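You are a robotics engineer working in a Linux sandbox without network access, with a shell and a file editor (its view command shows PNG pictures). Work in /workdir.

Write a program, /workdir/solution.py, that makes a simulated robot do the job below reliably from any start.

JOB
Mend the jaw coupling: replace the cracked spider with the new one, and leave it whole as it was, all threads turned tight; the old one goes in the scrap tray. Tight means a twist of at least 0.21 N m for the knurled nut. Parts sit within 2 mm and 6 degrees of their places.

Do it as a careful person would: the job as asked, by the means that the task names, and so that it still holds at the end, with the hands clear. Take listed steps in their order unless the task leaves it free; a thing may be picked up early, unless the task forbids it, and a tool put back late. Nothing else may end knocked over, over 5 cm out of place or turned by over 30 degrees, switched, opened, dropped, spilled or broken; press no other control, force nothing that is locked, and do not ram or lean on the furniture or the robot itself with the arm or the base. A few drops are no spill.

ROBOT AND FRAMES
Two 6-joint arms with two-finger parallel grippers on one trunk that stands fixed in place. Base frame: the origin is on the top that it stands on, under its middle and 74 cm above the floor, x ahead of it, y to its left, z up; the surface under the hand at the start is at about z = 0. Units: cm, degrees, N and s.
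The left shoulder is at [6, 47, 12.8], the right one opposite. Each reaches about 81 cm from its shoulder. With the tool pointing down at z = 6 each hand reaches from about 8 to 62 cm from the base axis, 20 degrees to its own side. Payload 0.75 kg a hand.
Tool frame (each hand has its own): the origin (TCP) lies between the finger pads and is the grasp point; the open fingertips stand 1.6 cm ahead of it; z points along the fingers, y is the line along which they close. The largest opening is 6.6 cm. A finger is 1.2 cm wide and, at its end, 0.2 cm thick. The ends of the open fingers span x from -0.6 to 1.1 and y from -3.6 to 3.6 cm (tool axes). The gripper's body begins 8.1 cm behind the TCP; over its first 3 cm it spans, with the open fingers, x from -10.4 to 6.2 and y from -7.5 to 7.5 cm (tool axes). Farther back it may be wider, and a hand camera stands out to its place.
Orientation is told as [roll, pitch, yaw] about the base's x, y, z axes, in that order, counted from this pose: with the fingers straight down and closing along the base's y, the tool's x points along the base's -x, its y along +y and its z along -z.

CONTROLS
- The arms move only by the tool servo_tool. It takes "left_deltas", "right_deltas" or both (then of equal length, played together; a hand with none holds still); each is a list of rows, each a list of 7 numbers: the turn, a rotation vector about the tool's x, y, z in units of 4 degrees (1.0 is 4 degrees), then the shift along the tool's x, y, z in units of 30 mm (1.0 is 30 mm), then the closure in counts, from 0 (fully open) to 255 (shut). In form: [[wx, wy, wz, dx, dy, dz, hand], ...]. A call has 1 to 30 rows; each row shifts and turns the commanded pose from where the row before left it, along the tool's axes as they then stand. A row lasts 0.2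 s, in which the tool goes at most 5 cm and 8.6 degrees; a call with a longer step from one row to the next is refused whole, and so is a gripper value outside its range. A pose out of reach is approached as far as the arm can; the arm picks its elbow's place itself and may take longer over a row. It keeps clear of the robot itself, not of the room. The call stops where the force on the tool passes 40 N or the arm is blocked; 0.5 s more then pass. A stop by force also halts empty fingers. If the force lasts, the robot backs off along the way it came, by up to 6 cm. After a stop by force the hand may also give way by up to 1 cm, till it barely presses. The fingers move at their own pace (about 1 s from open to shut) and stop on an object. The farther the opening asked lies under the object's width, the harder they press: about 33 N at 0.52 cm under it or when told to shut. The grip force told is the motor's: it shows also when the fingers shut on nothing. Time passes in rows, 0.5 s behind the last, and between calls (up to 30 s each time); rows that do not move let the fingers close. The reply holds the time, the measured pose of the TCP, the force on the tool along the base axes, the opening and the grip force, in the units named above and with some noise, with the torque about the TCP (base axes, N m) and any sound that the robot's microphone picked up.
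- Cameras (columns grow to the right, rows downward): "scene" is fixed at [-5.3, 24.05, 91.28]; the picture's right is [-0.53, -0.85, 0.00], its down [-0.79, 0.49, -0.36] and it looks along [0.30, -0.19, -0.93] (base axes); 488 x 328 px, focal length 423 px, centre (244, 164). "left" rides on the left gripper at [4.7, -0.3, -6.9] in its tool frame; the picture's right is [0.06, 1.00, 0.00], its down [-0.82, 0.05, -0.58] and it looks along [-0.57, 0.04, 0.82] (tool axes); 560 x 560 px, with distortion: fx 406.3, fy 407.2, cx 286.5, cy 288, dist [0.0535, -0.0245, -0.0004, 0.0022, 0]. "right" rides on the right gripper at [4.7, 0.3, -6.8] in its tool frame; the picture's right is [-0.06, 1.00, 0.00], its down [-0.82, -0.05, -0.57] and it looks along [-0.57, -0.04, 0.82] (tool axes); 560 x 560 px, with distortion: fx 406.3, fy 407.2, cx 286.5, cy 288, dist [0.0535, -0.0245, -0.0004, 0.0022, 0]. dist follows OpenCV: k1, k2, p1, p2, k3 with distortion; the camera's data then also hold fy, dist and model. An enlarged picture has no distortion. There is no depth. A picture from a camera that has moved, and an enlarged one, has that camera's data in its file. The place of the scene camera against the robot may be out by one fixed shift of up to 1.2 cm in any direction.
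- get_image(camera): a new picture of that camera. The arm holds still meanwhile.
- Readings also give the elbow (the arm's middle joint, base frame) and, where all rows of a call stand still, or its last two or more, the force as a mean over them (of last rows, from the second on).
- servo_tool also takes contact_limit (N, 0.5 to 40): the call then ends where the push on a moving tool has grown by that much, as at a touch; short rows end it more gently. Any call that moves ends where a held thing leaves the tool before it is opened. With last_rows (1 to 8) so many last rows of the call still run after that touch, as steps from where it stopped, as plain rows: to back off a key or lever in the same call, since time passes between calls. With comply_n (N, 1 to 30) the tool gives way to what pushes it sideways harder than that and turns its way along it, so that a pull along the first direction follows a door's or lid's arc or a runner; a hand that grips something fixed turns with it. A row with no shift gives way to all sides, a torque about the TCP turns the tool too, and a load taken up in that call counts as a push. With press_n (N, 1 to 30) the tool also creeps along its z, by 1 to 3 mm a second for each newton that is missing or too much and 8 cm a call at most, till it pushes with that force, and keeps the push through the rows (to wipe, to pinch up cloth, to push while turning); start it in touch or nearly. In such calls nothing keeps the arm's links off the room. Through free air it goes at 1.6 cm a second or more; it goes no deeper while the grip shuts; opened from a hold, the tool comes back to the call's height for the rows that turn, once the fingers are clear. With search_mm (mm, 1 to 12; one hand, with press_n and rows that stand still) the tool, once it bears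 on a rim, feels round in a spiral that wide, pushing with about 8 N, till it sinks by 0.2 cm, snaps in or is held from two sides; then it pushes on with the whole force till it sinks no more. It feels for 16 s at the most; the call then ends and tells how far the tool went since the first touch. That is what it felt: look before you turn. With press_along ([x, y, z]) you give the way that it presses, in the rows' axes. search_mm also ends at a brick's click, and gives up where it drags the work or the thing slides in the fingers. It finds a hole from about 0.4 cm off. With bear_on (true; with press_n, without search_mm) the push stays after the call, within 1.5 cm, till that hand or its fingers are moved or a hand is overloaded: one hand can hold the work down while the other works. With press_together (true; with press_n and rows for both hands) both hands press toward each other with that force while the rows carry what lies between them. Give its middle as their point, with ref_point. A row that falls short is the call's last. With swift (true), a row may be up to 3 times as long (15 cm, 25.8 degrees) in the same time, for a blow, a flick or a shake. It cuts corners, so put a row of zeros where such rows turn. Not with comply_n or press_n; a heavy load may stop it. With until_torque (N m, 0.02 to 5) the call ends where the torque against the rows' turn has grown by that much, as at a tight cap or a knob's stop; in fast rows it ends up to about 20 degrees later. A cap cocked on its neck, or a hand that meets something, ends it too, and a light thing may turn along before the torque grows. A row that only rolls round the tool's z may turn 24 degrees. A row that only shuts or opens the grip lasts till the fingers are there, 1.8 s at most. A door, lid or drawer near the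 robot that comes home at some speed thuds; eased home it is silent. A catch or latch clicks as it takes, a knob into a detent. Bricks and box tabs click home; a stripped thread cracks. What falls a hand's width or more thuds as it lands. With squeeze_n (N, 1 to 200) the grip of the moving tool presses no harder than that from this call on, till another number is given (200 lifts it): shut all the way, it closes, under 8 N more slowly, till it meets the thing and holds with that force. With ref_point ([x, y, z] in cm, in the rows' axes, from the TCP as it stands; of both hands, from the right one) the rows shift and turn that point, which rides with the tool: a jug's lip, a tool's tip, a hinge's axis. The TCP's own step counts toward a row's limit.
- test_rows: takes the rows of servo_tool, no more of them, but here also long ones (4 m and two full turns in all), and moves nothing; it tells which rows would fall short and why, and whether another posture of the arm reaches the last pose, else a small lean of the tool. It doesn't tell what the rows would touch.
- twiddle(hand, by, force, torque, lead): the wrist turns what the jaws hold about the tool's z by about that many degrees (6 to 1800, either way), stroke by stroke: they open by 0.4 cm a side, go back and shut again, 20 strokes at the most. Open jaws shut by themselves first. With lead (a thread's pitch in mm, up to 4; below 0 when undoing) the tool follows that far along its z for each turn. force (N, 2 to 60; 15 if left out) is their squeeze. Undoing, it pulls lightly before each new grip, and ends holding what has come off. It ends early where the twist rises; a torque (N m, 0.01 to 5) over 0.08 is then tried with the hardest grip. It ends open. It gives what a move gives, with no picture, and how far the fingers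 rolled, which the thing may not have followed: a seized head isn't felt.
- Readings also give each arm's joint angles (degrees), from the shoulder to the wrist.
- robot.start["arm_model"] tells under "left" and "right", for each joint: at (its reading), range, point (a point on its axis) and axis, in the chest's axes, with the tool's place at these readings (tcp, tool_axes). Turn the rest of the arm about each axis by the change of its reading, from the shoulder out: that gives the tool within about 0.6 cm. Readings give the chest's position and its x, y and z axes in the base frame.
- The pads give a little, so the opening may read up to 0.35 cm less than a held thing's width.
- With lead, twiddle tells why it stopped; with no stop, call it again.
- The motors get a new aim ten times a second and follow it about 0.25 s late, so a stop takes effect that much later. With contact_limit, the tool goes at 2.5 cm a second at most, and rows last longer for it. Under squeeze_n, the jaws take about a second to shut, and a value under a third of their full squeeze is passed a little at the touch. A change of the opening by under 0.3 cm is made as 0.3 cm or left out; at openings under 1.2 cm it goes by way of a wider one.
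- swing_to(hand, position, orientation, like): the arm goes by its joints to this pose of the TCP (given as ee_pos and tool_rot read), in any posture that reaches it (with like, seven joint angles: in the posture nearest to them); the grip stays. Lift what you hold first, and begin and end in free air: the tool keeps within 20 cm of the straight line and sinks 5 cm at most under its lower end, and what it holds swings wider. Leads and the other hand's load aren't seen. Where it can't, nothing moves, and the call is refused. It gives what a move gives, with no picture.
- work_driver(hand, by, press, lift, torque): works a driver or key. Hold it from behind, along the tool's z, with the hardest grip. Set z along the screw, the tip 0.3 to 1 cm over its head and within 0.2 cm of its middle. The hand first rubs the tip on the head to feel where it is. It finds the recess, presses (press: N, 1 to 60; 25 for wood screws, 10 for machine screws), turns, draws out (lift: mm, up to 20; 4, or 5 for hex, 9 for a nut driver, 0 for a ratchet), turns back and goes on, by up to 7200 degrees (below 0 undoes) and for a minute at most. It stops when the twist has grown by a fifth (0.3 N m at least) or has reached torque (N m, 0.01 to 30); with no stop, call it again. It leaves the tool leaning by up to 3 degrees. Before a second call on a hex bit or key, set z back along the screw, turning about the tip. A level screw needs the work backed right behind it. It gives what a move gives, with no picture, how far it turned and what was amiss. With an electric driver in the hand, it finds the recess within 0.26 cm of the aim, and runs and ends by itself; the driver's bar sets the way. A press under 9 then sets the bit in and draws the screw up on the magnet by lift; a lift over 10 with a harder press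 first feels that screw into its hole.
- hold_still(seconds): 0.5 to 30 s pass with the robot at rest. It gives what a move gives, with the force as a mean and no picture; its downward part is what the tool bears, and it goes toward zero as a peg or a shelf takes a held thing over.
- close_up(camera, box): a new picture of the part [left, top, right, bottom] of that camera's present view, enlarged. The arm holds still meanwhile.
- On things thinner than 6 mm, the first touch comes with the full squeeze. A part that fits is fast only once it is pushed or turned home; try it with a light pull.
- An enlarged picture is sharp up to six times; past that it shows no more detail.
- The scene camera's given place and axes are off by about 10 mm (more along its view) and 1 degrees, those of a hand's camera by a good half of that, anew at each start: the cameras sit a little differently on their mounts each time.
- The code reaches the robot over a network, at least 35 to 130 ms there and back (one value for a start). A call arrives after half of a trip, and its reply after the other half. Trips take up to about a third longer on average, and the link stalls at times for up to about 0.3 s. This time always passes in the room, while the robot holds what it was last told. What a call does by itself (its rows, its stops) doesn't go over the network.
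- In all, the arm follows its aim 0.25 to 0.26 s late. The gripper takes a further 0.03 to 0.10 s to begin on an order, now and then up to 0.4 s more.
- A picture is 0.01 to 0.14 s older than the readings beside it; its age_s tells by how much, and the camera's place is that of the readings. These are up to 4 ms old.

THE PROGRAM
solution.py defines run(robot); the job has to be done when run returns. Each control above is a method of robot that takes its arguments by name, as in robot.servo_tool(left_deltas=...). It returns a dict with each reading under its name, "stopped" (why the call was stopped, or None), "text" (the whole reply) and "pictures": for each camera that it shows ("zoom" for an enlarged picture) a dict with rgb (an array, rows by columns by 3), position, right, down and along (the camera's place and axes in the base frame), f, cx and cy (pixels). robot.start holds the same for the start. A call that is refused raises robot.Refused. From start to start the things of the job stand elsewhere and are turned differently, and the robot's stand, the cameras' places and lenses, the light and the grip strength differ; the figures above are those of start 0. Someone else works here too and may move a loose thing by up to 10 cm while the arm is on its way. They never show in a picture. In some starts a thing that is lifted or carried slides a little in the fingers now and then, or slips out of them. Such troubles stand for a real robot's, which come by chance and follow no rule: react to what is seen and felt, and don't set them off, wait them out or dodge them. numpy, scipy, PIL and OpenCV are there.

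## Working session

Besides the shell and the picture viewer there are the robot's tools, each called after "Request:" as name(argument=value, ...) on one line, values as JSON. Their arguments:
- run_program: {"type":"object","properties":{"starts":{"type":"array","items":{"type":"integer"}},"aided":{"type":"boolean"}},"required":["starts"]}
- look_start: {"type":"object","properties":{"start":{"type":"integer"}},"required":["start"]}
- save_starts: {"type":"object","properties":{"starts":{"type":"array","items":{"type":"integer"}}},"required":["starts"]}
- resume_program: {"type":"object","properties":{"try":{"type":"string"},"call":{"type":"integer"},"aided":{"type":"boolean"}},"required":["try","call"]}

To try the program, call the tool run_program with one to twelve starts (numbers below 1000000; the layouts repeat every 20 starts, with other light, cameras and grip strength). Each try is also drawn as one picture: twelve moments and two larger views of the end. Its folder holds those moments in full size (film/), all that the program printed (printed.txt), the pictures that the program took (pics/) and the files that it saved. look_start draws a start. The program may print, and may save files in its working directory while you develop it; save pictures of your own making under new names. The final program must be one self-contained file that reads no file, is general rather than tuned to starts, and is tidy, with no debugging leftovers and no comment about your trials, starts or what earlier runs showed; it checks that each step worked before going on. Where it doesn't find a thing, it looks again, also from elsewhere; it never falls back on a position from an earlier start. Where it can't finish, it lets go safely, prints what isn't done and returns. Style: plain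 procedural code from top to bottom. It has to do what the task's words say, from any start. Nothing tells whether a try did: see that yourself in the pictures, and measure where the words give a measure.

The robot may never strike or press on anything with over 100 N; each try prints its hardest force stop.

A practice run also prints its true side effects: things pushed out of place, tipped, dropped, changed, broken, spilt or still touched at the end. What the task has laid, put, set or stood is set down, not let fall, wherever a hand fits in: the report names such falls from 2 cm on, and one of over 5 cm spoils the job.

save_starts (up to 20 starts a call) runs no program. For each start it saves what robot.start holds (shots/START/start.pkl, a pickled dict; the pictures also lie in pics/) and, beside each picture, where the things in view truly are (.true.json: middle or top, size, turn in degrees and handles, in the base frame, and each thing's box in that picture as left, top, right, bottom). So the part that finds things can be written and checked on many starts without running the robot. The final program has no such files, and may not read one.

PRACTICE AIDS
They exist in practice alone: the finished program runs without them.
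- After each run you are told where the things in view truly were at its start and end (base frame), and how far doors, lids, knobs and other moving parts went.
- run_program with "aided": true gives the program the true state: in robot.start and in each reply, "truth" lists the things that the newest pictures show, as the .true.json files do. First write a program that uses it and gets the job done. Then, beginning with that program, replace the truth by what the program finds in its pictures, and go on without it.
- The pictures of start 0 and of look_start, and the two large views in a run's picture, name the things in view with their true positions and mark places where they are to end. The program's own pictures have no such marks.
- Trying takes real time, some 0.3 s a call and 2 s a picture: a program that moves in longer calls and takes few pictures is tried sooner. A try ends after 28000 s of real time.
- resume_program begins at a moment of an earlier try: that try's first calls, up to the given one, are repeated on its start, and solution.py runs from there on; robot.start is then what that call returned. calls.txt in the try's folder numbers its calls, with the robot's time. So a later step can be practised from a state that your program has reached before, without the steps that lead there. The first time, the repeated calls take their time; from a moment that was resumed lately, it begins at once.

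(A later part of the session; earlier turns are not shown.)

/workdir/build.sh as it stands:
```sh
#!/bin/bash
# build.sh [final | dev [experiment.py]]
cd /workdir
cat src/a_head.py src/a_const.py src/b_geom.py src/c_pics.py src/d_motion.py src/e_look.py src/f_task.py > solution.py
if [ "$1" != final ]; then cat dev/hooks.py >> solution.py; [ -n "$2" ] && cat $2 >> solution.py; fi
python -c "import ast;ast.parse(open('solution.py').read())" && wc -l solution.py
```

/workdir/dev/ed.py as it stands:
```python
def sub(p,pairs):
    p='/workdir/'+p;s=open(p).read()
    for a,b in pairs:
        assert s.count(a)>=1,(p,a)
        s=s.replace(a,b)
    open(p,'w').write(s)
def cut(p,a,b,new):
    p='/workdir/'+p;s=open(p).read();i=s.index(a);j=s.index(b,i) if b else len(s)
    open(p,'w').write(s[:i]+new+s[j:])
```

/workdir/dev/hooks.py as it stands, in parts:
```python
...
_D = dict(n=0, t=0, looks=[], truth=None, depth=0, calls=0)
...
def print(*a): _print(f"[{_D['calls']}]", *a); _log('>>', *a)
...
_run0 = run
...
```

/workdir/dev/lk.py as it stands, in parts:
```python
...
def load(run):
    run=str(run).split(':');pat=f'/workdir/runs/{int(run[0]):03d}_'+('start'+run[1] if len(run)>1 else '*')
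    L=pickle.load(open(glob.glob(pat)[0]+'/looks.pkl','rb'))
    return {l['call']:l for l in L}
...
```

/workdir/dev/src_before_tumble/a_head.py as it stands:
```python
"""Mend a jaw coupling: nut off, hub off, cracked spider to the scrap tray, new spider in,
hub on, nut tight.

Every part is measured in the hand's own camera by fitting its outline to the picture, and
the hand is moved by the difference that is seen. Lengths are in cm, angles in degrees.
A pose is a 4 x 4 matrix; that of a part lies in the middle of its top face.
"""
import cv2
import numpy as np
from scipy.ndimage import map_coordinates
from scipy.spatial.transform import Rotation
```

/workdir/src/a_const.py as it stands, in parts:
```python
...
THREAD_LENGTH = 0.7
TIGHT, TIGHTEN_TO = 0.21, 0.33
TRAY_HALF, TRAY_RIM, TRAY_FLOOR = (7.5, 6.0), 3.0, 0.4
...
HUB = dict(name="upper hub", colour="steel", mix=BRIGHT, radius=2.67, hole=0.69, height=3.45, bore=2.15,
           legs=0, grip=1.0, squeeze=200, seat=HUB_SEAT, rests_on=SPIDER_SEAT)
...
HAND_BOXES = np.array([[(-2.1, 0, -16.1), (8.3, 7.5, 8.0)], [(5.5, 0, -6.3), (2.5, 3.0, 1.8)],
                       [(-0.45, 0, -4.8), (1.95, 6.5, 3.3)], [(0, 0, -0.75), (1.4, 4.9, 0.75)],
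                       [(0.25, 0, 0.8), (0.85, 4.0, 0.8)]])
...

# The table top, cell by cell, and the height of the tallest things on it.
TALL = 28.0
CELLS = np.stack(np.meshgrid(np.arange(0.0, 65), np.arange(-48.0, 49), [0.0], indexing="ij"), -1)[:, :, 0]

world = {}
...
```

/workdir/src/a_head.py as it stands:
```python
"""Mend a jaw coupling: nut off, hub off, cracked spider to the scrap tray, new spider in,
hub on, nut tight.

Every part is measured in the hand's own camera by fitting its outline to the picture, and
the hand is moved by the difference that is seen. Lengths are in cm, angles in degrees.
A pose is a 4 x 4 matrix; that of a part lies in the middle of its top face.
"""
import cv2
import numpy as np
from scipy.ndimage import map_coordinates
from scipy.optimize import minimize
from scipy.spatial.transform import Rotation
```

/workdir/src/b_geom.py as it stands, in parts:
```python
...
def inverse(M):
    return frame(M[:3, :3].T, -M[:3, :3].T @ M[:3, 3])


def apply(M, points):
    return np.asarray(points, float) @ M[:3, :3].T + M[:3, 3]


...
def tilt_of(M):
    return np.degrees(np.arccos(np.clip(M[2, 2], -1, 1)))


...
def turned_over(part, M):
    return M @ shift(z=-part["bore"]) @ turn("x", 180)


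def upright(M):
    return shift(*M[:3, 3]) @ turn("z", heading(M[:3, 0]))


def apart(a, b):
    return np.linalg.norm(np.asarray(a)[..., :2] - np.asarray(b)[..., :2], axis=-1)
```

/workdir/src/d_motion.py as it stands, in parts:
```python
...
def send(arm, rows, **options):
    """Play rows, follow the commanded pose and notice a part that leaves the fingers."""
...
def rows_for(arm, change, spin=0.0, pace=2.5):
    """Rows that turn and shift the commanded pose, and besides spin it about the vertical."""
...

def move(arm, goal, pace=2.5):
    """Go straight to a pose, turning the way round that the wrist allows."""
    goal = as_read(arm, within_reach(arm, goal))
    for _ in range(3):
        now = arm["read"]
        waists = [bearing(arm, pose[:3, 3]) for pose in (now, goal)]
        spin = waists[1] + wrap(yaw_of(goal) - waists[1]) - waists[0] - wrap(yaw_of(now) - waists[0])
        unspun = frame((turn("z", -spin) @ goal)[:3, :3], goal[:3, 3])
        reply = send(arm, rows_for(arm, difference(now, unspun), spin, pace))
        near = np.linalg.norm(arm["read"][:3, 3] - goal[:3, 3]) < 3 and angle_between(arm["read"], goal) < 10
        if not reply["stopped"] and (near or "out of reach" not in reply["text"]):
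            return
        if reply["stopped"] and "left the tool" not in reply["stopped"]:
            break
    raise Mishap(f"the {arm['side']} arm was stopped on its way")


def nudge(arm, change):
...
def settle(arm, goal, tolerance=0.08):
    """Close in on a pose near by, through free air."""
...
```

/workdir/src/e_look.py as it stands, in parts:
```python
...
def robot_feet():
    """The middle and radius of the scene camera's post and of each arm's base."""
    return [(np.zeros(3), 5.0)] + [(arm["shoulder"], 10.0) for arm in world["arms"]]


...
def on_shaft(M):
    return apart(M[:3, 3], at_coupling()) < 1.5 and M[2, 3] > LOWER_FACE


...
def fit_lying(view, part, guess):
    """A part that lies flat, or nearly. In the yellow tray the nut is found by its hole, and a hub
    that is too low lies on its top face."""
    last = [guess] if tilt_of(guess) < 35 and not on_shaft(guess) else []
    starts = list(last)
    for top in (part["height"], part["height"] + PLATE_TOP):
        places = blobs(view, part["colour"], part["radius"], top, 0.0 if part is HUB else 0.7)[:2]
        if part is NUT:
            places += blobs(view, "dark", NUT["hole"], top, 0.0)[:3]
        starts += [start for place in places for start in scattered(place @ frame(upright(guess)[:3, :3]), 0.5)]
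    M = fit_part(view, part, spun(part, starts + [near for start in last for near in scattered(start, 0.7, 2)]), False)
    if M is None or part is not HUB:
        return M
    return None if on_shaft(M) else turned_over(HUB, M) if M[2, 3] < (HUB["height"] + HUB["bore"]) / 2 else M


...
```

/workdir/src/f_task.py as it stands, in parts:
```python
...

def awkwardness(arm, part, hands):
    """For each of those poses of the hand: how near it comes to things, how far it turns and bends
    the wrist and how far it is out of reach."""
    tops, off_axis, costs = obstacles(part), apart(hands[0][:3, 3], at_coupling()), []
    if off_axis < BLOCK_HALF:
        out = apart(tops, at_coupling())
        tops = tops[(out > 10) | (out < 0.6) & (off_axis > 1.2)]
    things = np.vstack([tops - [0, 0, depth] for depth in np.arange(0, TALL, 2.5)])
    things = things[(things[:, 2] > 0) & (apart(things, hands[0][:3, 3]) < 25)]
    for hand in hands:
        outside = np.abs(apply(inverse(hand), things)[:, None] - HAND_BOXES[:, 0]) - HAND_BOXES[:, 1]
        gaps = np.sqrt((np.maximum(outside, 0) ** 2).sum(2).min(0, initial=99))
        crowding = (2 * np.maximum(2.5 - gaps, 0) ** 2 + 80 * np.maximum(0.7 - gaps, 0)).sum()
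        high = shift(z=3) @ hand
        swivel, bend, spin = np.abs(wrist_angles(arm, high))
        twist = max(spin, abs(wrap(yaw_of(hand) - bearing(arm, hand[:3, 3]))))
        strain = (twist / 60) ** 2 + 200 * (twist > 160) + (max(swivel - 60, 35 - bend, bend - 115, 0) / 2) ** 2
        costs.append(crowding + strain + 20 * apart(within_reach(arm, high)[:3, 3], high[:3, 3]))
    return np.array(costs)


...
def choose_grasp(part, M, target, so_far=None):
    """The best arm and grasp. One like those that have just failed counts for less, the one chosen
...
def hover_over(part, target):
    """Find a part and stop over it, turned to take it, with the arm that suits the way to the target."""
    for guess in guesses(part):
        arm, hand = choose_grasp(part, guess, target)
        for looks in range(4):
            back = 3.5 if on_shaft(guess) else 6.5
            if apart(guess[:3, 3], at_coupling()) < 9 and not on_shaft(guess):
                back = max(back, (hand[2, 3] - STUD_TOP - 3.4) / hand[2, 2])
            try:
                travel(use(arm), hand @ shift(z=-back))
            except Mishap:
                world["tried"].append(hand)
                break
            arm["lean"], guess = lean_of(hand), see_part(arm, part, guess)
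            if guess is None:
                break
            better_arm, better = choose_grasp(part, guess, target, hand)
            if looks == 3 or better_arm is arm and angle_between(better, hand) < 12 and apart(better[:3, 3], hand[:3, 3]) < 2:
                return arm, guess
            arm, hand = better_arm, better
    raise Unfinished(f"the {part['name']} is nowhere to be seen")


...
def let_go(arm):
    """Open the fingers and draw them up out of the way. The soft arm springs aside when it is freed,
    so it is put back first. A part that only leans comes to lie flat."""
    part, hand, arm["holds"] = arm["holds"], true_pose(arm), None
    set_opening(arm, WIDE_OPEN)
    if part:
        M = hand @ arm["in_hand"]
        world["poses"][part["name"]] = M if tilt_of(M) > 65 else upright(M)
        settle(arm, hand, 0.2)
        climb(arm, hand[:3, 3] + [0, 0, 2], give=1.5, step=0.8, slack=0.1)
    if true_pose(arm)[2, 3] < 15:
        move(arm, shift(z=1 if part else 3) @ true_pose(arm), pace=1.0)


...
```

```bash
cd /workdir; cat > dev/tpost.py <<'EOF'
import pickle,re,collections,sys
exec(open('/workdir/src/a_head.py').read()+open('/workdir/src/a_const.py').read()+open('/workdir/src/b_geom.py').read())
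out=pickle.load(open('/workdir/runs/029_start0/post.pkl','rb'))
c=collections.Counter(re.sub(r'[\d.]+','N',t)[:230] for _,t in out)
for k,v in c.most_common(12): print(v,repr(k))
EOF
python dev/tpost.py
```

```text
355 'every row is in reach'
105 "right hand would fall short: row N (row N: the arm would meet the robot's body; short by N cm and N degrees; no clear posture reaches the last pose from here)"
43 'right hand would fall short: row N, N (row N: the arm is stretched; short by N cm and N degrees; another posture of the arm reaches the last pose)'
30 "right hand would fall short: row N (row N: the arm would meet the robot's body; short by N cm and N degrees; no clear posture reaches the last pose from here; it does with the tool turned by [N, N, N] degrees about the base axes)"
21 'right hand would fall short: row N (row N: the arm is stretched; short by N cm and N degrees; another posture of the arm reaches the last pose)'
20 "right hand would fall short: row N (row N: the arm would meet the robot's body; short by N cm and N degrees; no clear posture reaches the last pose from here; it does with the tool turned by [-N, N, N] degrees about the base axes)"
19 "right hand would fall short: row N (row N: the arm would meet the robot's body; short by N cm and N degrees; no clear posture reaches the last pose from here; it does with the tool turned by [N, N, -N] degrees about the base axes)"
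19 "right hand would fall short: row N (row N: the arm would meet the robot's body; short by N cm and N degrees; no clear posture reaches the last pose from here; it does with the tool turned by [N, -N, N] degrees about the base axes)"
13 'right hand would fall short: row N, N (row N: the arm is stretched; short by N cm and N degrees; no clear posture reaches the last pose from here; it does with the tool turned by [N, N, N] degrees about the base axes)'
13 'right hand would fall short: row N, N (row N: the arm is stretched; short by N cm and N degrees; no clear posture reaches the last pose from here)'
10 "right hand would fall short: row N (row N: the arm would meet the robot's body; short by N cm and N degrees; no clear posture reaches the last pose from here; it does with the tool turned by [N, -N, -N] degrees about the base axes"
9 'right hand would fall short: row N, N (row N: joint N at its end (N is at the shoulder); short by N cm and N degrees; no clear posture reaches the last pose from here)'
```

View /workdir/start0/pics/000_scene.png

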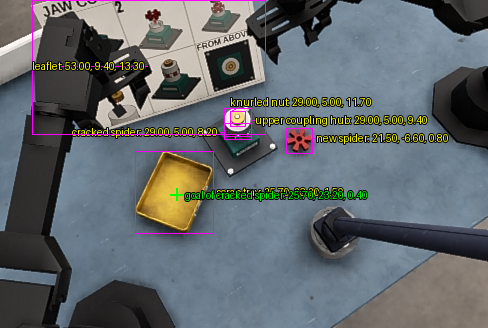

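```bash
cd /workdir; cat >> dev/tpost.py <<'EOF'
rows=[]
for g,t in out:
    ok=t.startswith('every'); body="row 3 (row 3: the arm would meet" in t
    if not(ok or body): continue
    axis=np.array([[0,0,z] for z in np.arange(0,40,0.5)])
    o=np.abs(apply(inverse(g),axis)[:,None]-HAND_BOXES[:,0])-HAND_BOXES[:,1]
    gaps=np.sqrt((np.maximum(o,0)**2).sum(2)).min(0)
    rows.append((body,*gaps,apart(g[:3,3],(0,0)),g[2,3]))
rows=np.array(rows)
for name,v in (('all',rows[:,1:6].min(1)),('no body',rows[:,2:6].min(1)),('tcp',rows[:,6])):
    print(name)
    for lo in np.arange(0,14,1.0):
        m=(v>=lo)&(v<lo+1)
        if m.any(): print('  ',lo,int(m.sum()),round(rows[m,0].mean(),2),end=';')
    print()
EOF
python dev/tpost.py | tail -6
```

```text
all
   0.0 286 0.7;   1.0 43 0.19;   2.0 43 0.07;   3.0 41 0.02;   4.0 39 0.0;   5.0 33 0.0;   6.0 26 0.0;   7.0 23 0.0;   8.0 20 0.0;   9.0 7 0.0;   10.0 4 0.0;   11.0 3 0.0;
no body
   0.0 128 0.87;   1.0 48 0.73;   2.0 37 0.62;   3.0 63 0.3;   4.0 47 0.15;   5.0 38 0.13;   6.0 45 0.16;   7.0 50 0.04;   8.0 38 0.03;   9.0 29 0.07;   10.0 21 0.0;   11.0 13 0.08;   12.0 3 0.0;   13.0 4 0.0;
tcp
   4.0 35 0.94;   5.0 45 0.89;   6.0 37 0.81;   7.0 51 0.82;   8.0 49 0.55;   9.0 39 0.31;   10.0 57 0.21;   11.0 31 0.13;   12.0 44 0.07;   13.0 52 0.1;
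```

```bash
cd /workdir; python - <<'EOF'
exec(open('dev/ed.py').read())
sub('src/f_task.py', [
('''        world["poses"][part["name"]] = M if tilt_of(M) > 65 else upright(M)
        settle(arm, hand, 0.2)
''','''        world["poses"][part["name"]] = M if tilt_of(M) > (35 if part is HUB else 65) else upright(M)
        if on_shaft(M):
            settle(arm, hand, 0.2)
'''),
('''    """Open the fingers and draw them up out of the way. The soft arm springs aside when it is freed,
    so it is put back first. A part that only leans comes to lie flat."""''',
'''    """Open the fingers and draw them up out of the way. The soft arm springs aside when it is freed
    from the shaft, so it is put back first. A part that only leans comes to lie flat."""'''),
('''def awkwardness(arm, part, hands):''','''def clearances(hand, points):
    """How far each piece of the open hand is from the nearest of those points."""
    outside = np.abs(apply(inverse(hand), points)[:, None] - HAND_BOXES[:, 0]) - HAND_BOXES[:, 1]
    return np.sqrt((np.maximum(outside, 0) ** 2).sum(2).min(0, initial=99))


def awkwardness(arm, part, hands):'''),
('''        outside = np.abs(apply(inverse(hand), things)[:, None] - HAND_BOXES[:, 0]) - HAND_BOXES[:, 1]
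        gaps = np.sqrt((np.maximum(outside, 0) ** 2).sum(2).min(0, initial=99))
        crowding = (2 * np.maximum(2.5 - gaps, 0) ** 2 + 80 * np.maximum(0.7 - gaps, 0)).sum()
''','''        gaps = clearances(hand, things)
        crowding = (2 * np.maximum(2.5 - gaps, 0) ** 2 + 80 * np.maximum(0.7 - gaps, 0)).sum()
        crowding += 30 * max(5 - clearances(hand, POST).min(), 0) ** 2
'''),
('''                world["tried"].append(hand)
                break
''','''                world["tried"].append(hand)
                arm, hand = choose_grasp(part, guess, target)
                continue
'''),
])
sub('src/a_const.py', [
('''# The table top, cell by cell, and the height of the tallest things on it.
TALL = 28.0
''','''# The height of the tallest things on the table, the axis of the scene camera's post, and the table cell by cell.
TALL = 28.0
POST = np.outer(np.arange(40.0), [0, 0, 1])
'''),
('''TIGHT, TIGHTEN_TO''','''TIGHT, TIGHTEN_TO'''),
])
sub('src/d_motion.py', [
('''def move(arm, goal, pace=2.5):''','''def step_off_body(arm):
    """Step away from the nearest of the robot's own feet."""
    place = arm["read"][:3, 3]
    foot = min((foot for foot, _ in robot_feet()), key=lambda foot: apart(foot, place))
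    send(arm, rows_for(arm, np.r_[0, 0, 0, 3 * (place - foot)[:2] / apart(place, foot), 1], pace=4))


def move(arm, goal, pace=2.5):'''),
('''        if reply["stopped"] and "left the tool" not in reply["stopped"]:
            break
''','''        if reply["stopped"] and "left the tool" not in reply["stopped"]:
            break
        if "robot's body" in reply["text"]:
            step_off_body(arm)
'''),
])
sub('src/e_look.py', [
('''    return None if on_shaft(M) else turned_over(HUB, M) if M[2, 3] < (HUB["height"] + HUB["bore"]) / 2 else M''',
'''    floor = TRAY_FLOOR if apart(M[:3, 3], world["poses"]["tray"][:3, 3]) < TRAY_HALF[1] else 0.0
    return None if on_shaft(M) else turned_over(HUB, M) if M[2, 3] < floor + (HUB["height"] + HUB["bore"]) / 2 else M'''),
])
EOF
./build.sh final; grep -h ">> Trying\|>> Stopped" runs/02[45]_*/log.txt | sed 's/.*>> //' | sort | uniq -c; grep -c thud runs/02[45]_*/log.txt | grep -v ':0'
```

```text
1669 solution.py
      1 Trying again: the cracked spider slipped out of the fingers.
      1 Trying again: the fingers met something beside the nut.
      1 Trying again: the fingers met something beside the upper hub.
      1 Trying again: the new spider slipped out of the fingers.
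      2 Trying again: the nut does not come off.
      1 Trying again: the nut is no longer where it was.
      9 Trying again: the nut slipped out of the fingers.
      1 Trying again: the right arm was stopped on its way.
      4 Trying again: the upper hub is no longer where it was.
      2 Trying again: the upper hub slipped out of the fingers.
```

Request:
run_program(starts=[60,61,62,63,64,65,66,67,68,69,70,71])

```text
start 60: the program ran to its end; ended at 733 s after 605 calls; force stops 0; side effects: none; picture: runs/030_start60/film.png
truly, at the start (base frame, cm): new spider middle [21.5, -6.6, 0.8], turned 156.0 degrees; upper coupling hub middle [29.0, 5.0, 9.4], turned -90.0 degrees; knurled nut middle [29.0, 5.0, 11.7], turned -90.0 degrees; cracked spider middle [29.0, 5.0, 8.2], turned -90.0 degrees; scrap top [25.7, 23.2, 0.4], turned -53.0 degrees; scrap tray middle [25.7, 23.2, 1.5], turned -53.0 degrees; leaflet middle [53.0, 9.4, 13.3], turned -103.0 degrees
truly, at the end (base frame, cm): new spider middle [29.0, 5.1, 8.2], turned -150.0 degrees; upper coupling hub middle [29.0, 5.0, 9.4], turned -90.0 degrees; knurled nut middle [29.0, 5.0, 11.7], turned 152.0 degrees; cracked spider middle [25.1, 23.5, 1.2], turned -43.0 degrees; scrap top [25.7, 23.6, 0.4], turned -53.0 degrees; scrap tray middle [25.7, 23.6, 1.5], turned -53.0 degrees
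The coupling is mended. The nut took a twist of 0.44 N m.

start 61: the program ran to its end; ended at 788 s after 649 calls; force stops 0; side effects: none; picture: runs/030_start61/film.png
truly, at the start (base frame, cm): new spider middle [19.8, -20.6, 0.8], turned 111.0 degrees; upper coupling hub middle [34.0, -5.0, 9.4], turned -90.0 degrees; knurled nut middle [34.0, -5.0, 11.7], turned -90.0 degrees; cracked spider middle [34.0, -5.0, 8.2], turned -90.0 degrees; scrap top [30.7, 17.1, 0.4], turned -59.0 degrees; scrap tray middle [30.7, 17.1, 1.5], turned -59.0 degrees; leaflet middle [57.0, -5.9, 13.3], turned -108.0 degrees
truly, at the end (base frame, cm): new spider middle [34.0, -5.1, 8.2], turned 90.0 degrees; upper coupling hub middle [34.0, -5.0, 9.4], turned -90.0 degrees; knurled nut middle [34.0, -5.0, 11.7], turned 91.0 degrees; cracked spider middle [30.3, 17.7, 1.2], turned 90.0 degrees; scrap top [30.3, 17.6, 0.4], turned -59.0 degrees; scrap tray middle [30.3, 17.6, 1.5], turned -59.0 degrees
The coupling is mended. The nut took a twist of 0.40 N m.

start 62: the program ran to its end; ended at 807 s after 652 calls; force stops 0; side effects: none; picture: runs/030_start62/film.png
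truly, at the start (base frame, cm): new spider middle [25.8, -16.7, 0.8], turned -57.0 degrees; upper coupling hub middle [34.0, -5.0, 9.4], turned -90.0 degrees; knurled nut middle [34.0, -5.0, 11.7], turned -90.0 degrees; cracked spider middle [34.0, -5.0, 8.2], turned -90.0 degrees; scrap top [41.2, 16.7, 0.4], turned -94.0 degrees; scrap tray middle [41.2, 16.7, 1.5], turned -94.0 degrees; leaflet middle [59.6, -16.1, 13.3], turned -104.0 degrees
truly, at the end (base frame, cm): new spider middle [34.0, -5.1, 8.2], turned -150.0 degrees; upper coupling hub middle [34.0, -5.0, 9.4], turned -90.0 degrees; knurled nut middle [34.0, -5.0, 11.7], turned 170.0 degrees; cracked spider middle [40.4, 16.9, 1.2], turned -60.0 degrees; scrap top [41.0, 16.2, 0.4], turned -94.0 degrees; scrap tray middle [41.0, 16.2, 1.5], turned -94.0 degrees
Trying again: the nut slipped out of the fingers.
Trying again: the cracked spider is no longer where it was.
The coupling is mended. The nut took a twist of 0.35 N m.

start 63: the program ran to its end; ended at 757 s after 606 calls; force stops 0; side effects: none; picture: runs/030_start63/film.png
truly, at the start (base frame, cm): new spider middle [20.4, -11.6, 0.8], turned 135.0 degrees; upper coupling hub middle [29.0, 0.0, 9.4], turned -90.0 degrees; knurled nut middle [29.0, 0.0, 11.7], turned -90.0 degrees; cracked spider middle [29.0, 0.0, 8.2], turned -90.0 degrees; scrap top [29.2, 16.4, 0.4], turned -92.0 degrees; scrap tray middle [29.2, 16.4, 1.5], turned -92.0 degrees; leaflet middle [53.9, 5.5, 13.3], turned -100.0 degrees
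truly, at the end (base frame, cm): upper coupling hub middle [29.0, 0.0, 9.4], turned -90.0 degrees; knurled nut middle [29.0, 0.0, 11.7], turned 138.0 degrees; cracked spider middle [29.3, 17.1, 1.2], turned -29.0 degrees; scrap top [29.4, 16.8, 0.4], turned -92.0 degrees; scrap tray middle [29.4, 16.8, 1.5], turned -92.0 degrees
The coupling is mended. The nut took a twist of 0.37 N m.

start 64: the program ran to its end; ended at 700 s after 531 calls; force stops 0; side effects: none; picture: runs/030_start64/film.png
truly, at the start (base frame, cm): new spider middle [22.8, -13.6, 0.8], turned 95.0 degrees; upper coupling hub middle [19.0, 0.0, 9.4], turned -90.0 degrees; knurled nut middle [19.0, 0.0, 11.7], turned -90.0 degrees; cracked spider middle [19.0, 0.0, 8.2], turned -90.0 degrees; scrap top [23.3, 24.4, 0.4], turned -62.0 degrees; leaflet middle [47.6, -3.9, 13.3], turned -82.0 degrees; scrap tray middle [23.3, 24.4, 1.5], turned -62.0 degrees
truly, at the end (base frame, cm): new spider middle [19.0, 0.0, 8.2], turned 91.0 degrees; upper coupling hub middle [19.0, 0.0, 9.4], turned -89.0 degrees; knurled nut middle [19.0, 0.0, 11.7], turned 173.0 degrees; cracked spider middle [23.1, 25.3, 1.2], turned 28.0 degrees; scrap top [23.0, 24.8, 0.4], turned -62.0 degrees; scrap tray middle [23.0, 24.8, 1.5], turned -62.0 degrees
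Trying again: the nut slipped out of the fingers.
The coupling is mended. The nut took a twist of 0.37 N m.

start 65: the program ran to its end; ended at 763 s after 648 calls; force stops 0; side effects: none; picture: runs/030_start65/film.png
truly, at the start (base frame, cm): new spider middle [46.4, -29.9, 0.8], turned -101.0 degrees; upper coupling hub middle [34.0, -5.0, 9.4], turned -90.0 degrees; knurled nut middle [34.0, -5.0, 11.7], turned -90.0 degrees; cracked spider middle [34.0, -5.0, 8.2], turned -90.0 degrees; scrap top [25.8, 18.9, 0.4], turned -107.0 degrees; scrap tray middle [25.8, 18.9, 1.5], turned -107.0 degrees; leaflet middle [57.9, 4.9, 13.3], turned -71.0 degrees
truly, at the end (base frame, cm): new spider middle [34.0, -5.1, 8.2], turned -30.0 degrees; upper coupling hub middle [34.0, -5.0, 9.4], turned -89.0 degrees; knurled nut middle [34.0, -5.0, 11.7], turned 133.0 degrees; cracked spider middle [26.2, 19.7, 1.2], turned 39.0 degrees; scrap top [26.0, 19.5, 0.4], turned -107.0 degrees; scrap tray middle [26.0, 19.5, 1.5], turned -107.0 degrees
Trying again: the new spider is no longer where it was.
The coupling is mended. The nut took a twist of 0.33 N m.

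start 66: the program ran to its end; ended at 746 s after 584 calls; force stops 0; side effects: none; picture: runs/030_start66/film.png
truly, at the start (base frame, cm): new spider middle [15.5, -22.0, 0.8], turned 64.0 degrees; upper coupling hub middle [29.0, -10.0, 9.4], turned -90.0 degrees; knurled nut middle [29.0, -10.0, 11.7], turned -90.0 degrees; cracked spider middle [29.0, -10.0, 8.2], turned -90.0 degrees; scrap top [27.8, 8.1, 0.4], turned -68.0 degrees; scrap tray middle [27.8, 8.1, 1.5], turned -68.0 degrees; leaflet middle [55.4, -2.2, 13.3], turned -105.0 degrees
truly, at the end (base frame, cm): new spider middle [29.0, -10.1, 8.2], turned 30.0 degrees; upper coupling hub middle [29.0, -10.0, 9.4], turned -89.0 degrees; knurled nut middle [29.0, -10.0, 11.7], turned 152.0 degrees; cracked spider middle [28.0, 8.1, 1.2], turned -59.0 degrees; scrap top [27.9, 8.2, 0.4], turned -68.0 degrees; scrap tray middle [27.9, 8.2, 1.5], turned -68.0 degrees
The coupling is mended. The nut took a twist of 0.46 N m.

start 67: the program ran to its end; ended at 737 s after 633 calls; force stops 0; side effects: none; picture: runs/030_start67/film.png
truly, at the start (base frame, cm): new spider middle [26.0, -16.6, 0.8], turned -153.0 degrees; upper coupling hub middle [34.0, -5.0, 9.4], turned -90.0 degrees; knurled nut middle [34.0, -5.0, 11.7], turned -90.0 degrees; cracked spider middle [34.0, -5.0, 8.2], turned -90.0 degrees; scrap top [24.4, 17.9, 0.4], turned -74.0 degrees; scrap tray middle [24.4, 17.9, 1.5], turned -74.0 degrees; leaflet middle [59.5, -7.9, 13.3], turned -81.0 degrees
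truly, at the end (base frame, cm): upper coupling hub middle [34.0, -5.0, 9.4], turned -90.0 degrees; knurled nut middle [34.0, -5.0, 11.7], turned 137.0 degrees; cracked spider middle [23.8, 18.6, 1.2], turned 52.0 degrees; scrap top [24.3, 17.6, 0.4], turned -74.0 degrees; scrap tray middle [24.3, 17.6, 1.5], turned -74.0 degrees
The coupling is mended. The nut took a twist of 0.34 N m.

start 68: the program ran to its end; ended at 715 s after 590 calls; force stops 0; side effects: none; picture: runs/030_start68/film.png
truly, at the start (base frame, cm): new spider middle [34.7, -14.5, 0.8], turned -58.0 degrees; upper coupling hub middle [34.0, 0.0, 9.4], turned -90.0 degrees; knurled nut middle [34.0, 0.0, 11.7], turned -90.0 degrees; cracked spider middle [34.0, 0.0, 8.2], turned -90.0 degrees; scrap top [35.4, 27.8, 0.4], turned -88.0 degrees; scrap tray middle [35.4, 27.8, 1.5], turned -88.0 degrees; leaflet middle [62.5, 11.2, 13.3], turned -87.0 degrees
truly, at the end (base frame, cm): new spider middle [34.0, -0.1, 8.2], turned -30.0 degrees; upper coupling hub middle [34.0, 0.0, 9.4], turned -90.0 degrees; knurled nut middle [34.0, 0.0, 11.7], turned 93.0 degrees; cracked spider middle [35.2, 28.4, 1.2], turned -63.0 degrees; scrap top [35.3, 28.5, 0.4], turned -88.0 degrees; scrap tray middle [35.3, 28.5, 1.5], turned -88.0 degrees
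The coupling is mended. The nut took a twist of 0.47 N m.

start 69: the program ran to its end; ended at 733 s after 584 calls; force stops 0; side effects: none; picture: runs/030_start69/film.png
truly, at the start (base frame, cm): new spider middle [18.2, -28.1, 0.8], turned 122.0 degrees; upper coupling hub middle [24.0, -5.0, 9.4], turned -90.0 degrees; knurled nut middle [24.0, -5.0, 11.7], turned -90.0 degrees; cracked spider middle [24.0, -5.0, 8.2], turned -90.0 degrees; scrap top [19.0, 18.8, 0.4], turned -98.0 degrees; leaflet middle [48.1, -16.1, 13.3], turned -96.0 degrees; scrap tray middle [19.0, 18.8, 1.5], turned -98.0 degrees
truly, at the end (base frame, cm): new spider middle [24.0, -5.1, 8.2], turned 90.0 degrees; upper coupling hub middle [24.0, -5.0, 9.4], turned -90.0 degrees; knurled nut middle [24.0, -5.0, 11.7], turned -176.0 degrees; cracked spider middle [19.4, 19.5, 1.2], turned -30.0 degrees; scrap top [18.8, 18.6, 0.4], turned -98.0 degrees; scrap tray middle [18.8, 18.6, 1.5], turned -98.0 degrees; leaflet middle [48.1, -16.1, 13.3], turned -96.0 degrees
Trying again: the nut slipped out of the fingers.
The coupling is mended. The nut took a twist of 0.37 N m.

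start 70: the program ran to its end; ended at 820 s after 662 calls; force stops 0; side effects: none; picture: runs/030_start70/film.png
truly, at the start (base frame, cm): new spider middle [17.0, -14.8, 0.8], turned 110.0 degrees; upper coupling hub middle [24.0, 5.0, 9.4], turned -90.0 degrees; knurled nut middle [24.0, 5.0, 11.7], turned -90.0 degrees; cracked spider middle [24.0, 5.0, 8.2], turned -90.0 degrees; scrap top [21.7, 22.9, 0.4], turned -86.0 degrees; scrap tray middle [21.7, 22.9, 1.5], turned -86.0 degrees; leaflet middle [48.2, 6.7, 13.3], turned -101.0 degrees
truly, at the end (base frame, cm): new spider middle [24.0, 4.9, 8.2], turned 91.0 degrees; upper coupling hub middle [24.0, 5.0, 9.4], turned -90.0 degrees; knurled nut middle [24.0, 5.0, 11.7], turned 106.0 degrees; cracked spider middle [21.7, 22.9, 1.2], turned -2.0 degrees; scrap top [21.5, 22.8, 0.4], turned -86.0 degrees; scrap tray middle [21.5, 22.8, 1.5], turned -86.0 degrees
Trying again: the nut is not on the stud.
Trying again: the nut is not on the stud.
Trying again: the nut is not on the stud.
Trying again: the nut is not on the stud.
Trying again: the nut is not on the stud.
Trying again: the nut is not on the stud.
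Trying again: the nut is not on the stud.
Trying again: the nut is not on the stud.
The coupling is mended. The nut took a twist of 0.38 N m.

start 71: the program ran to its end; ended at 767 s after 645 calls; force stops 0; side effects: none; picture: runs/030_start71/film.png
truly, at the start (base frame, cm): new spider middle [23.1, -21.0, 0.8], turned 109.0 degrees; upper coupling hub middle [34.0, -10.0, 9.4], turned -90.0 degrees; knurled nut middle [34.0, -10.0, 11.7], turned -90.0 degrees; cracked spider middle [34.0, -10.0, 8.2], turned -90.0 degrees; scrap top [23.6, 5.3, 0.4], turned -86.0 degrees; leaflet middle [60.0, -20.1, 13.3], turned -84.0 degrees; scrap tray middle [23.6, 5.3, 1.5], turned -86.0 degrees
truly, at the end (base frame, cm): new spider middle [34.0, -10.1, 8.2], turned 90.0 degrees; upper coupling hub middle [34.0, -10.0, 9.4], turned -92.0 degrees; knurled nut middle [34.0, -10.0, 11.7], turned 172.0 degrees; cracked spider middle [23.2, 4.8, 1.2], turned -88.0 degrees; scrap top [23.5, 5.5, 0.4], turned -86.0 degrees; leaflet middle [60.0, -20.1, 13.3], turned -84.0 degrees; scrap tray middle [23.5, 5.5, 1.5], turned -86.0 degrees
Trying again: the nut does not come off.
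The coupling is mended. The nut took a twist of 0.34 N m.
```

```bash
cd /workdir; cp solution.py dev/solution_run030.py; cp -r src dev/src_run030; ls runs/030_start70 runs/030_start70/pics | head -30; ls runs/030_start70/pics | wc -l; cat runs/030_start70/printed.txt; grep -n "get_image" runs/030_start70/calls.txt | awk '{printf "%s ", $0; if (NR%4==0) print ""}' | cut -c1-250 | head -50
```

```text
runs/030_start70:
calls.txt
film
film.png
pics
printed.txt
solution.py

runs/030_start70/pics:
000_left.json
000_left.png
000_right.json
000_right.png
000_scene.json
000_scene.png
005_right.json
005_right.png
007_right.json
007_right.png
012_left.json
012_left.png
014_left.json
014_left.png
015_scene.json
015_scene.png
018_left.json
018_left.png
025_right.json
025_right.png
029_scene.json
194
Trying again: the nut is not on the stud.
Trying again: the nut is not on the stud.
Trying again: the nut is not on the stud.
Trying again: the nut is not on the stud.
Trying again: the nut is not on the stud.
Trying again: the nut is not on the stud.
Trying again: the nut is not on the stud.
Trying again: the nut is not on the stud.
The coupling is mended. The nut took a twist of 0.38 N m.
4:4 6.1 s get_image 6:6 7.5 s get_image 10:10 12.9 s get_image 12:12 14.4 s get_image 
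13:13 14.5 s get_image 16:16 19.4 s get_image 21:21 29.5 s get_image 24:24 34.7 s get_image 
27:27 38.5 s get_image 29:29 40.6 s get_image 33:33 47.0 s get_image 35:35 49.1 s get_image 
38:38 52.5 s get_image 42:42 59.3 s get_image 47:47 67.4 s get_image 52:52 74.4 s get_image 
56:56 81.7 s get_image 59:59 87.1 s get_image 63:63 94.6 s get_image 68:68 101.7 s get_image 
72:72 109.2 s get_image 75:75 114.6 s get_image 79:79 121.9 s get_image 82:82 127.3 s get_image 
86:86 134.8 s get_image 89:89 140.2 s get_image 100:100 157.0 s get_image 110:110 172.7 s get_image 
123:123 191.1 s get_image 133:133 206.7 s get_image 137:137 214.5 s get_image 140:140 219.9 s get_image 
144:144 227.4 s get_image 147:147 232.8 s get_image 159:159 250.2 s get_image 172:172 268.3 s get_image 
184:184 284.9 s get_image 199:199 303.5 s get_image 202:202 305.5 s get_image 212:212 313.4 s get_image 
221:221 324.6 s get_image 243:243 342.4 s get_image 249:249 349.6 s get_image 255:255 353.6 s get_image 
263:263 359.7 s get_image 278:278 376.4 s get_image 299:299 393.4 s get_image 305:305 401.2 s get_image 
307:307 402.5 s get_image 316:316 408.7 s get_image 321:321 411.8 s get_image 324:324 413.4 s get_image 
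338:338 427.5 s get_image 341:341 431.6 s get_image 362:362 450.2 s get_image 363:363 452.1 s get_image 
370:370 463.2 s get_image 372:372 465.2 s get_image 376:376 468.9 s get_image 385:385 475.4 s get_image 
392:392 484.6 s get_image 401:401 491.5 s get_image 405:405 494.2 s get_image 411:411 498.4 s get_image 
417:417 503.0 s get_image 431:431 522.4 s get_image 436:436 529.8 s get_image 440:440 533.5 s get_image 
446:446 537.6 s get_image 452:452 546.9 s get_image 463:463 556.1 s get_image 469:469 560.0 s get_image 
473:473 562.3 s get_image 481:481 568.2 s get_image 491:491 576.4 s get_image 495:495 582.1 s get_image 
497:497 584.3 s get_image 502:502 587.6 s get_image 508:508 596.3 s get_image 515:515 601.8 s get_image 
520:520 605.0 s get_image 532:532 615.2 s get_image 537:537 622.5 s get_image 555:555 648.1 s get_image 
567:567 666.5 s get_image 575:575 683.0 s get_image 588:588 704.0 s get_image 598:598 721.2 s get_image 
609:609 746.9 s get_image 620:620 771.0 s get_image 636:636 788.7 s get_image 654:654 807.5 s get_image 
657:657 811.4 s get_image 658:658 813.5 s get_image 
```

```bash
cd /workdir; cat dev/mont.py; ls runs/030_start70/pics/*.png | sed -n 14,34p | xargs -n1 basename | tr '\n' ' '; python dev/mont.py 4 280 $(ls runs/030_start70/pics/*.png | sed -n 16,27p)
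```

```text
import sys
from PIL import Image, ImageDraw
def mont(fs,out='/workdir/pics/t.png',cols=3,size=None):
    ims=[Image.open(f).convert('RGB') for f in fs]
    if size: ims=[im.resize((size,int(size*im.size[1]/im.size[0])),Image.LANCZOS) for im in ims]
    w=max(i.size[0] for i in ims);h=max(i.size[1] for i in ims)
    cols=min(cols,len(ims))
    W=Image.new('RGB',(w*cols,h*((len(ims)+cols-1)//cols)))
    for k,(im,f) in enumerate(zip(ims,fs)):
        W.paste(im,((k%cols)*w,(k//cols)*h));ImageDraw.Draw(W).text(((k%cols)*w+3,(k//cols)*h+3),f.split('/')[-1],fill=(255,0,255))
    W.save(out)
if __name__=='__main__':
    cols=int(sys.argv[1]);size=int(sys.argv[2]) or None
    mont(sys.argv[3:],cols=cols,size=size)
040_left.png 042_left.png 046_left.png 051_left.png 057_left.png 063_left.png 068_left.png 072_left.png 077_left.png 083_left.png 088_left.png 091_left.png 096_left.png 100_left.png 105_left.png 108_left.png 121_left.png 133_left.png 148_left.png 159_left.png 164_left.png 
```

View /workdir/pics/t.png

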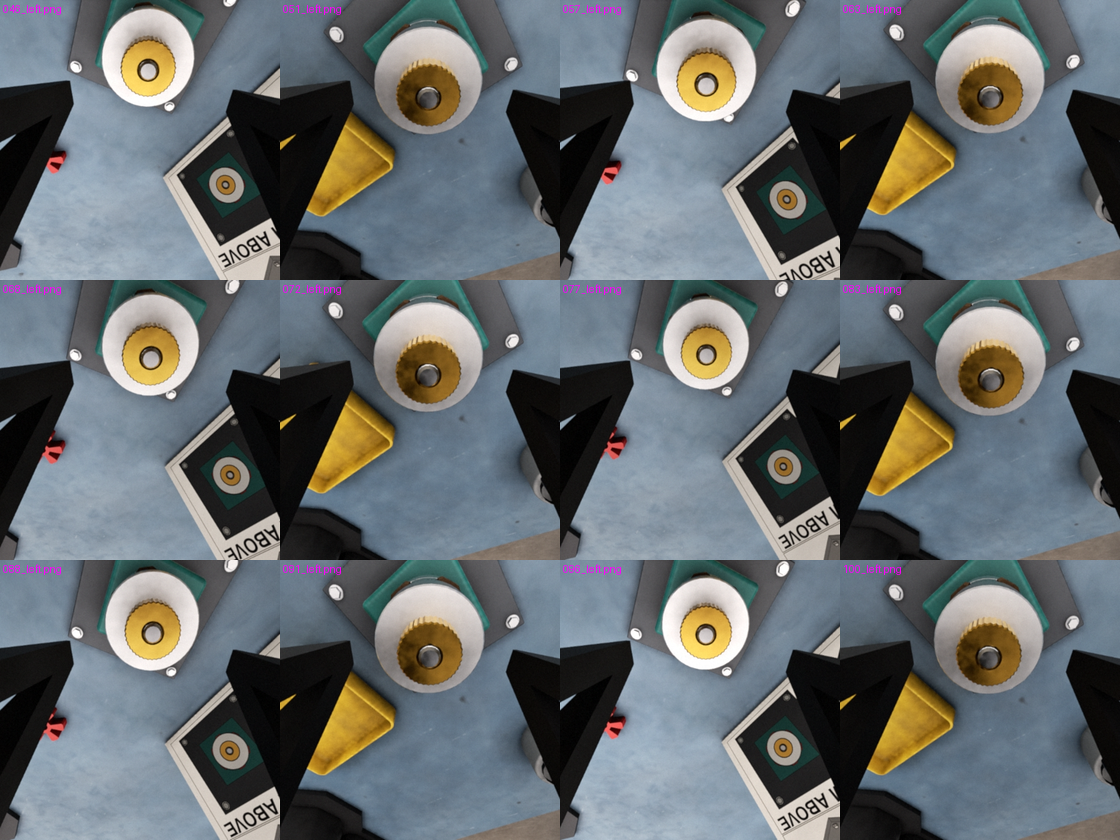

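```bash
cd /workdir; cat > dev/xshort.py <<'EOF'
def _experiment(robot):
    _D['max_calls'] = 75
    _run0(robot)
EOF
./build.sh dev dev/xshort.py; cat dev/tsee.py
```

```text
1789 solution.py
"""tsee.py RUN:START call.. : rerun see_part on saved looks"""
exec(open('/workdir/dev/lk.py').read().split("if __name__")[0])
import os,re
ims=[]
for a in sys.argv[1:]:
    r,s,cs=a.split(':');L=load(r+':'+s);d=glob.glob(f'/workdir/runs/{int(r):03d}_start{s}')[0]
    w=pickle.load(open(sorted(glob.glob(d+'/ckpt_*.pkl'),key=lambda f:int(f.split("_")[-1][:-4]))[-1],'rb'));world.update(w)
    for c in cs.split(','):
        l=L[int(c)];arm,v=view_of(l);part=[p for p in (NUT,HUB,OLD,NEW) if p['name']==l['part']][0]
        look=lambda arm:v
        t0=time.time();M=see_part(arm,part,l['guess'])
        key={'nut':'knurled nut','upper hub':'upper coupling hub'}.get(part['name'],part['name']);t=[(t['centre'],t['tilt']) for t in l['truth'] or [] if t['name']==key]
        print(r,s,c,fmt(M),'| was',fmt(l['result']),t,f'{time.time()-t0:.1f}s')
        im=img(v)
        if M is not None:
            for p in convex_pieces(part): cv2.polylines(im,[cv2.convexHull(project(v,apply(M,p)).round().astype(np.int32))],True,(0,255,0),1)
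        cv2.putText(im,f'{s}:{c}',(5,550),0,1.2,(255,0,255),2);ims.append(im)
show(ims,6,230)
```

Request:
run_program(starts=[70], aided=true)

```text
start 70: the program ran to its end; ended at 115 s after 76 calls; force stops 0; side effects: none; picture: runs/031_start70/film.png
truly, at the start (base frame, cm): new spider middle [17.0, -14.8, 0.8], turned 110.0 degrees; upper coupling hub middle [24.0, 5.0, 9.4], turned -90.0 degrees; knurled nut middle [24.0, 5.0, 11.7], turned -90.0 degrees; cracked spider middle [24.0, 5.0, 8.2], turned -90.0 degrees; scrap top [21.7, 22.9, 0.4], turned -86.0 degrees; scrap tray middle [21.7, 22.9, 1.5], turned -86.0 degrees; leaflet middle [48.2, 6.7, 13.3], turned -101.0 degrees
truly, at the end (base frame, cm): new spider middle [17.0, -14.8, 0.8], turned 110.0 degrees; upper coupling hub middle [24.0, 5.0, 9.4], turned -90.0 degrees; knurled nut middle [24.0, 5.0, 11.7], turned -90.0 degrees; cracked spider middle [24.0, 5.0, 8.2], turned -90.0 degrees; scrap top [21.7, 22.9, 0.4], turned -86.0 degrees; scrap tray middle [21.7, 22.9, 1.5], turned -86.0 degrees; leaflet middle [48.2, 6.7, 13.3], turned -101.0 degrees
[45] Trying again: the nut is not on the stud.
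[54] Trying again: the nut is not on the stud.
[62] Trying again: the nut is not on the stud.
[69] Trying again: the nut is not on the stud.
[76] CRASH KeyError('too many calls')
```

```bash
cd /workdir; sed -n 1,45p runs/031_start70/log.txt | cut -c1-200; cat dev/lk.py
```

```text
[6 8s] calibrate_camera -> ('right', 'q 1.00/1', [0.006, 0.008, 0.004, 0.189, 0.338, 0.975])
[12 14s] calibrate_camera -> ('left', 'q 0.99/1', [-0.0, 0.006, 0.003, -1.21, -0.318, 0.113])
[13 14s] meet_fixture ('left', '[23.3   2.16  4.29] yaw 0.0 tilt 0.0')
[16 19s]  fit_fixture -> q 0.94/3 [23.42  3.8  12.9 ] yaw 1.3 tilt 3.3
[16 19s] meet_fixture -> (True, [0.15, -0.48, -0.1], [0.2, 3.3, 0.0])
[16 19s] meet_fixture ('right', '[23.44  3.71  0.  ] yaw 1.3 tilt 0.0')
[21 29s]  fit_fixture -> q 0.91/3 [23.66  5.15 12.67] yaw 0.5 tilt 1.3
[21 29s] meet_fixture -> (True, [-0.2, -1.31, 0.03], [-0.9, 0.9, 0.8])
[24 34s] see_tray -> [21.44 21.38  0.  ] yaw 90.0 tilt 0.0 0.99 TRUE [21.7, 22.9, 1.5] -86.0 0
[33 47s] see_tray -> [21.02 21.91  0.  ] yaw 90.0 tilt 0.0 0.99 TRUE [21.7, 22.9, 1.5] -86.0 0
[35 49s] see_tray -> [21.32 21.7   0.  ] yaw 97.5 tilt 0.0 0.29 TRUE [21.7, 22.9, 1.5] -86.0 0
[35 49s] survey -> ({'tray': '[21.02 21.91  0.  ] yaw 90.0 tilt 0.0', 'new spider': '[ 16.24 -15.96   1.5 ] yaw 0.0 tilt 0.0'}, 1140)
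[35 49s] take_off CKPT
[35 49s]  hover_over nut
[38 52s]   fit_fixture -> q 1.00/1 [23.36  3.67 12.63] yaw 1.4 tilt 0.1
[38 52s]   see_part -> nut q 0.73/11 [23.45  3.7  12.22] yaw 1.3 tilt 0.5 TRUE [24.0, 5.0, 11.7] -90.0 0
[38 52s]  hover_over -> left yaw -68 lean -0
[38 52s]  unscrew left
[44 61s]   settle -> n=6 [ 0.03 -0.12 -0.01] [-0.4 -0.3  0.6]
[45 61s]   fit_fixture -> q 0.97/1 [23.59  3.82 12.64] yaw 1.3 tilt 0.6
[45 61s]   see_part -> nut q 0.43/36 None TRUE [24.0, 5.0, 11.7] -90.0 0
[45 61s] >> Trying again: the nut is not on the stud.
[45 61s] let_go 
[47 64s] take_off CKPT
[47 64s]  hover_over nut
[50 69s]   fit_fixture -> q 0.99/1 [23.34  3.63 12.57] yaw 1.3 tilt 0.6
[50 69s]   see_part -> nut q 0.90/1 [23.44  3.72 12.27] yaw 1.3 tilt 0.7 TRUE [24.0, 5.0, 11.7] -90.0 0
[50 69s]  hover_over -> left yaw -68 lean -0
[50 69s]  unscrew left
[53 75s]   settle -> n=3 [ 0.08 -0.04  0.04] [-0.  -0.1  0.1]
[54 75s]   fit_fixture -> q 0.95/1 [23.56  3.79 12.64] yaw 1.3 tilt 0.6
[54 75s]   see_part -> nut q 0.46/78 None TRUE [24.0, 5.0, 11.7] -90.0 0
[54 75s] >> Trying again: the nut is not on the stud.
[54 75s] let_go 
[56 78s] take_off CKPT
[56 78s]  hover_over nut
[59 83s]   fit_fixture -> q 1.00/1 [23.33  3.65 12.5 ] yaw 1.2 tilt 0.6
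[59 83s]   see_part -> nut q 0.90/1 [23.43  3.72 12.27] yaw 1.3 tilt 0.8 TRUE [24.0, 5.0, 11.7] -90.0 0
[59 83s]  hover_over -> left yaw -67 lean -0
[59 83s]  unscrew left
[61 89s]   settle -> n=2 [ 0.08 -0.04  0.05] [-0.2 -0.3  0.2]
[62 89s]   fit_fixture -> q 0.97/1 [23.55  3.79 12.68] yaw 1.3 tilt 0.6
[62 89s]   see_part -> nut q 0.46/36 None TRUE [24.0, 5.0, 11.7] -90.0 0
[62 89s] >> Trying again: the nut is not on the stud.
[62 89s] let_go 
"""helpers for offline work on looks.pkl"""
import pickle,time,sys
for f in ('a_head','a_const','b_geom','c_pics','d_motion','e_look','f_task'): exec(open(f'/workdir/src/{f}.py').read())
np.set_printoptions(suppress=True,linewidth=200)
import glob
def load(run):
    run=str(run).split(':');pat=f'/workdir/runs/{int(run[0]):03d}_'+('start'+run[1] if len(run)>1 else '*')
    L=pickle.load(open(glob.glob(pat)[0]+'/looks.pkl','rb'))
    return {l['call']:l for l in L}
def view_of(l):
    pic=dict(l['pic'],rgb=cv2.imdecode(l['pic']['png'],1));arm=dict(l['arm'])
    if arm['holds']: arm['holds']=[p for p in (NUT,HUB,OLD,NEW) if p['name']==arm['holds']['name']][0]
    world.setdefault("arms",[dict(shoulder=np.array([6,s*47,12.8])) for s in (-1,1)])
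    world.update(fixture=l['fixture'],open_face=l['face'],poses=dict(l['poses']))
    tool=true_pose(arm);view=make_view(pic,tool@arm['mount'],arm['balance'])
    return arm,without(view,finger_covers(view,tool,arm['opening']))
def img(view,gamma=0.8): return (np.clip(view['channels'][...,:3],0,1)**gamma*255).astype(np.uint8).copy()
def draw(view,M,outline_from,im=None,col=(255,0,255)):
    if im is None: im=img(view)
    o=outline_from(apply(inverse(M),view['camera'][:3,3]));uv=project(view,apply(M,o[:,:3]))
    for p,b in zip(uv,sample(view['blind'],uv,1)):
        if not b: cv2.circle(im,tuple(int(round(x)) for x in p),1,col,-1)
    return im
def show(ims,cols,size):
    ims=[cv2.resize(i,(size,size*i.shape[0]//i.shape[1]),interpolation=cv2.INTER_AREA if size<i.shape[1] else cv2.INTER_CUBIC) for i in ims]
    H=max(i.shape[0] for i in ims);ims=[np.vstack([i,np.zeros((H-i.shape[0],size,3),np.uint8)]) for i in ims]
    while len(ims)%cols: ims.append(ims[0]*0)
    cv2.imwrite('/workdir/pics/t.png',np.vstack([np.hstack(ims[i:i+cols]) for i in range(0,len(ims),cols)])[...,::-1])
def fmt(M): return 'None' if M is None else f"{M[:3,3].round(2)} yaw {heading(M[:3,0]):.1f} tilt {tilt_of(M):.1f}"
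if __name__=='__main__':
    L=load(sys.argv[1]);ims=[]
    for c in sys.argv[4:]:
        im=img(view_of(L[int(c)])[1]);cv2.putText(im,c,(5,25),0,0.9,(255,0,255),2);ims.append(im)
    show(ims,int(sys.argv[2]),int(sys.argv[3]))
```

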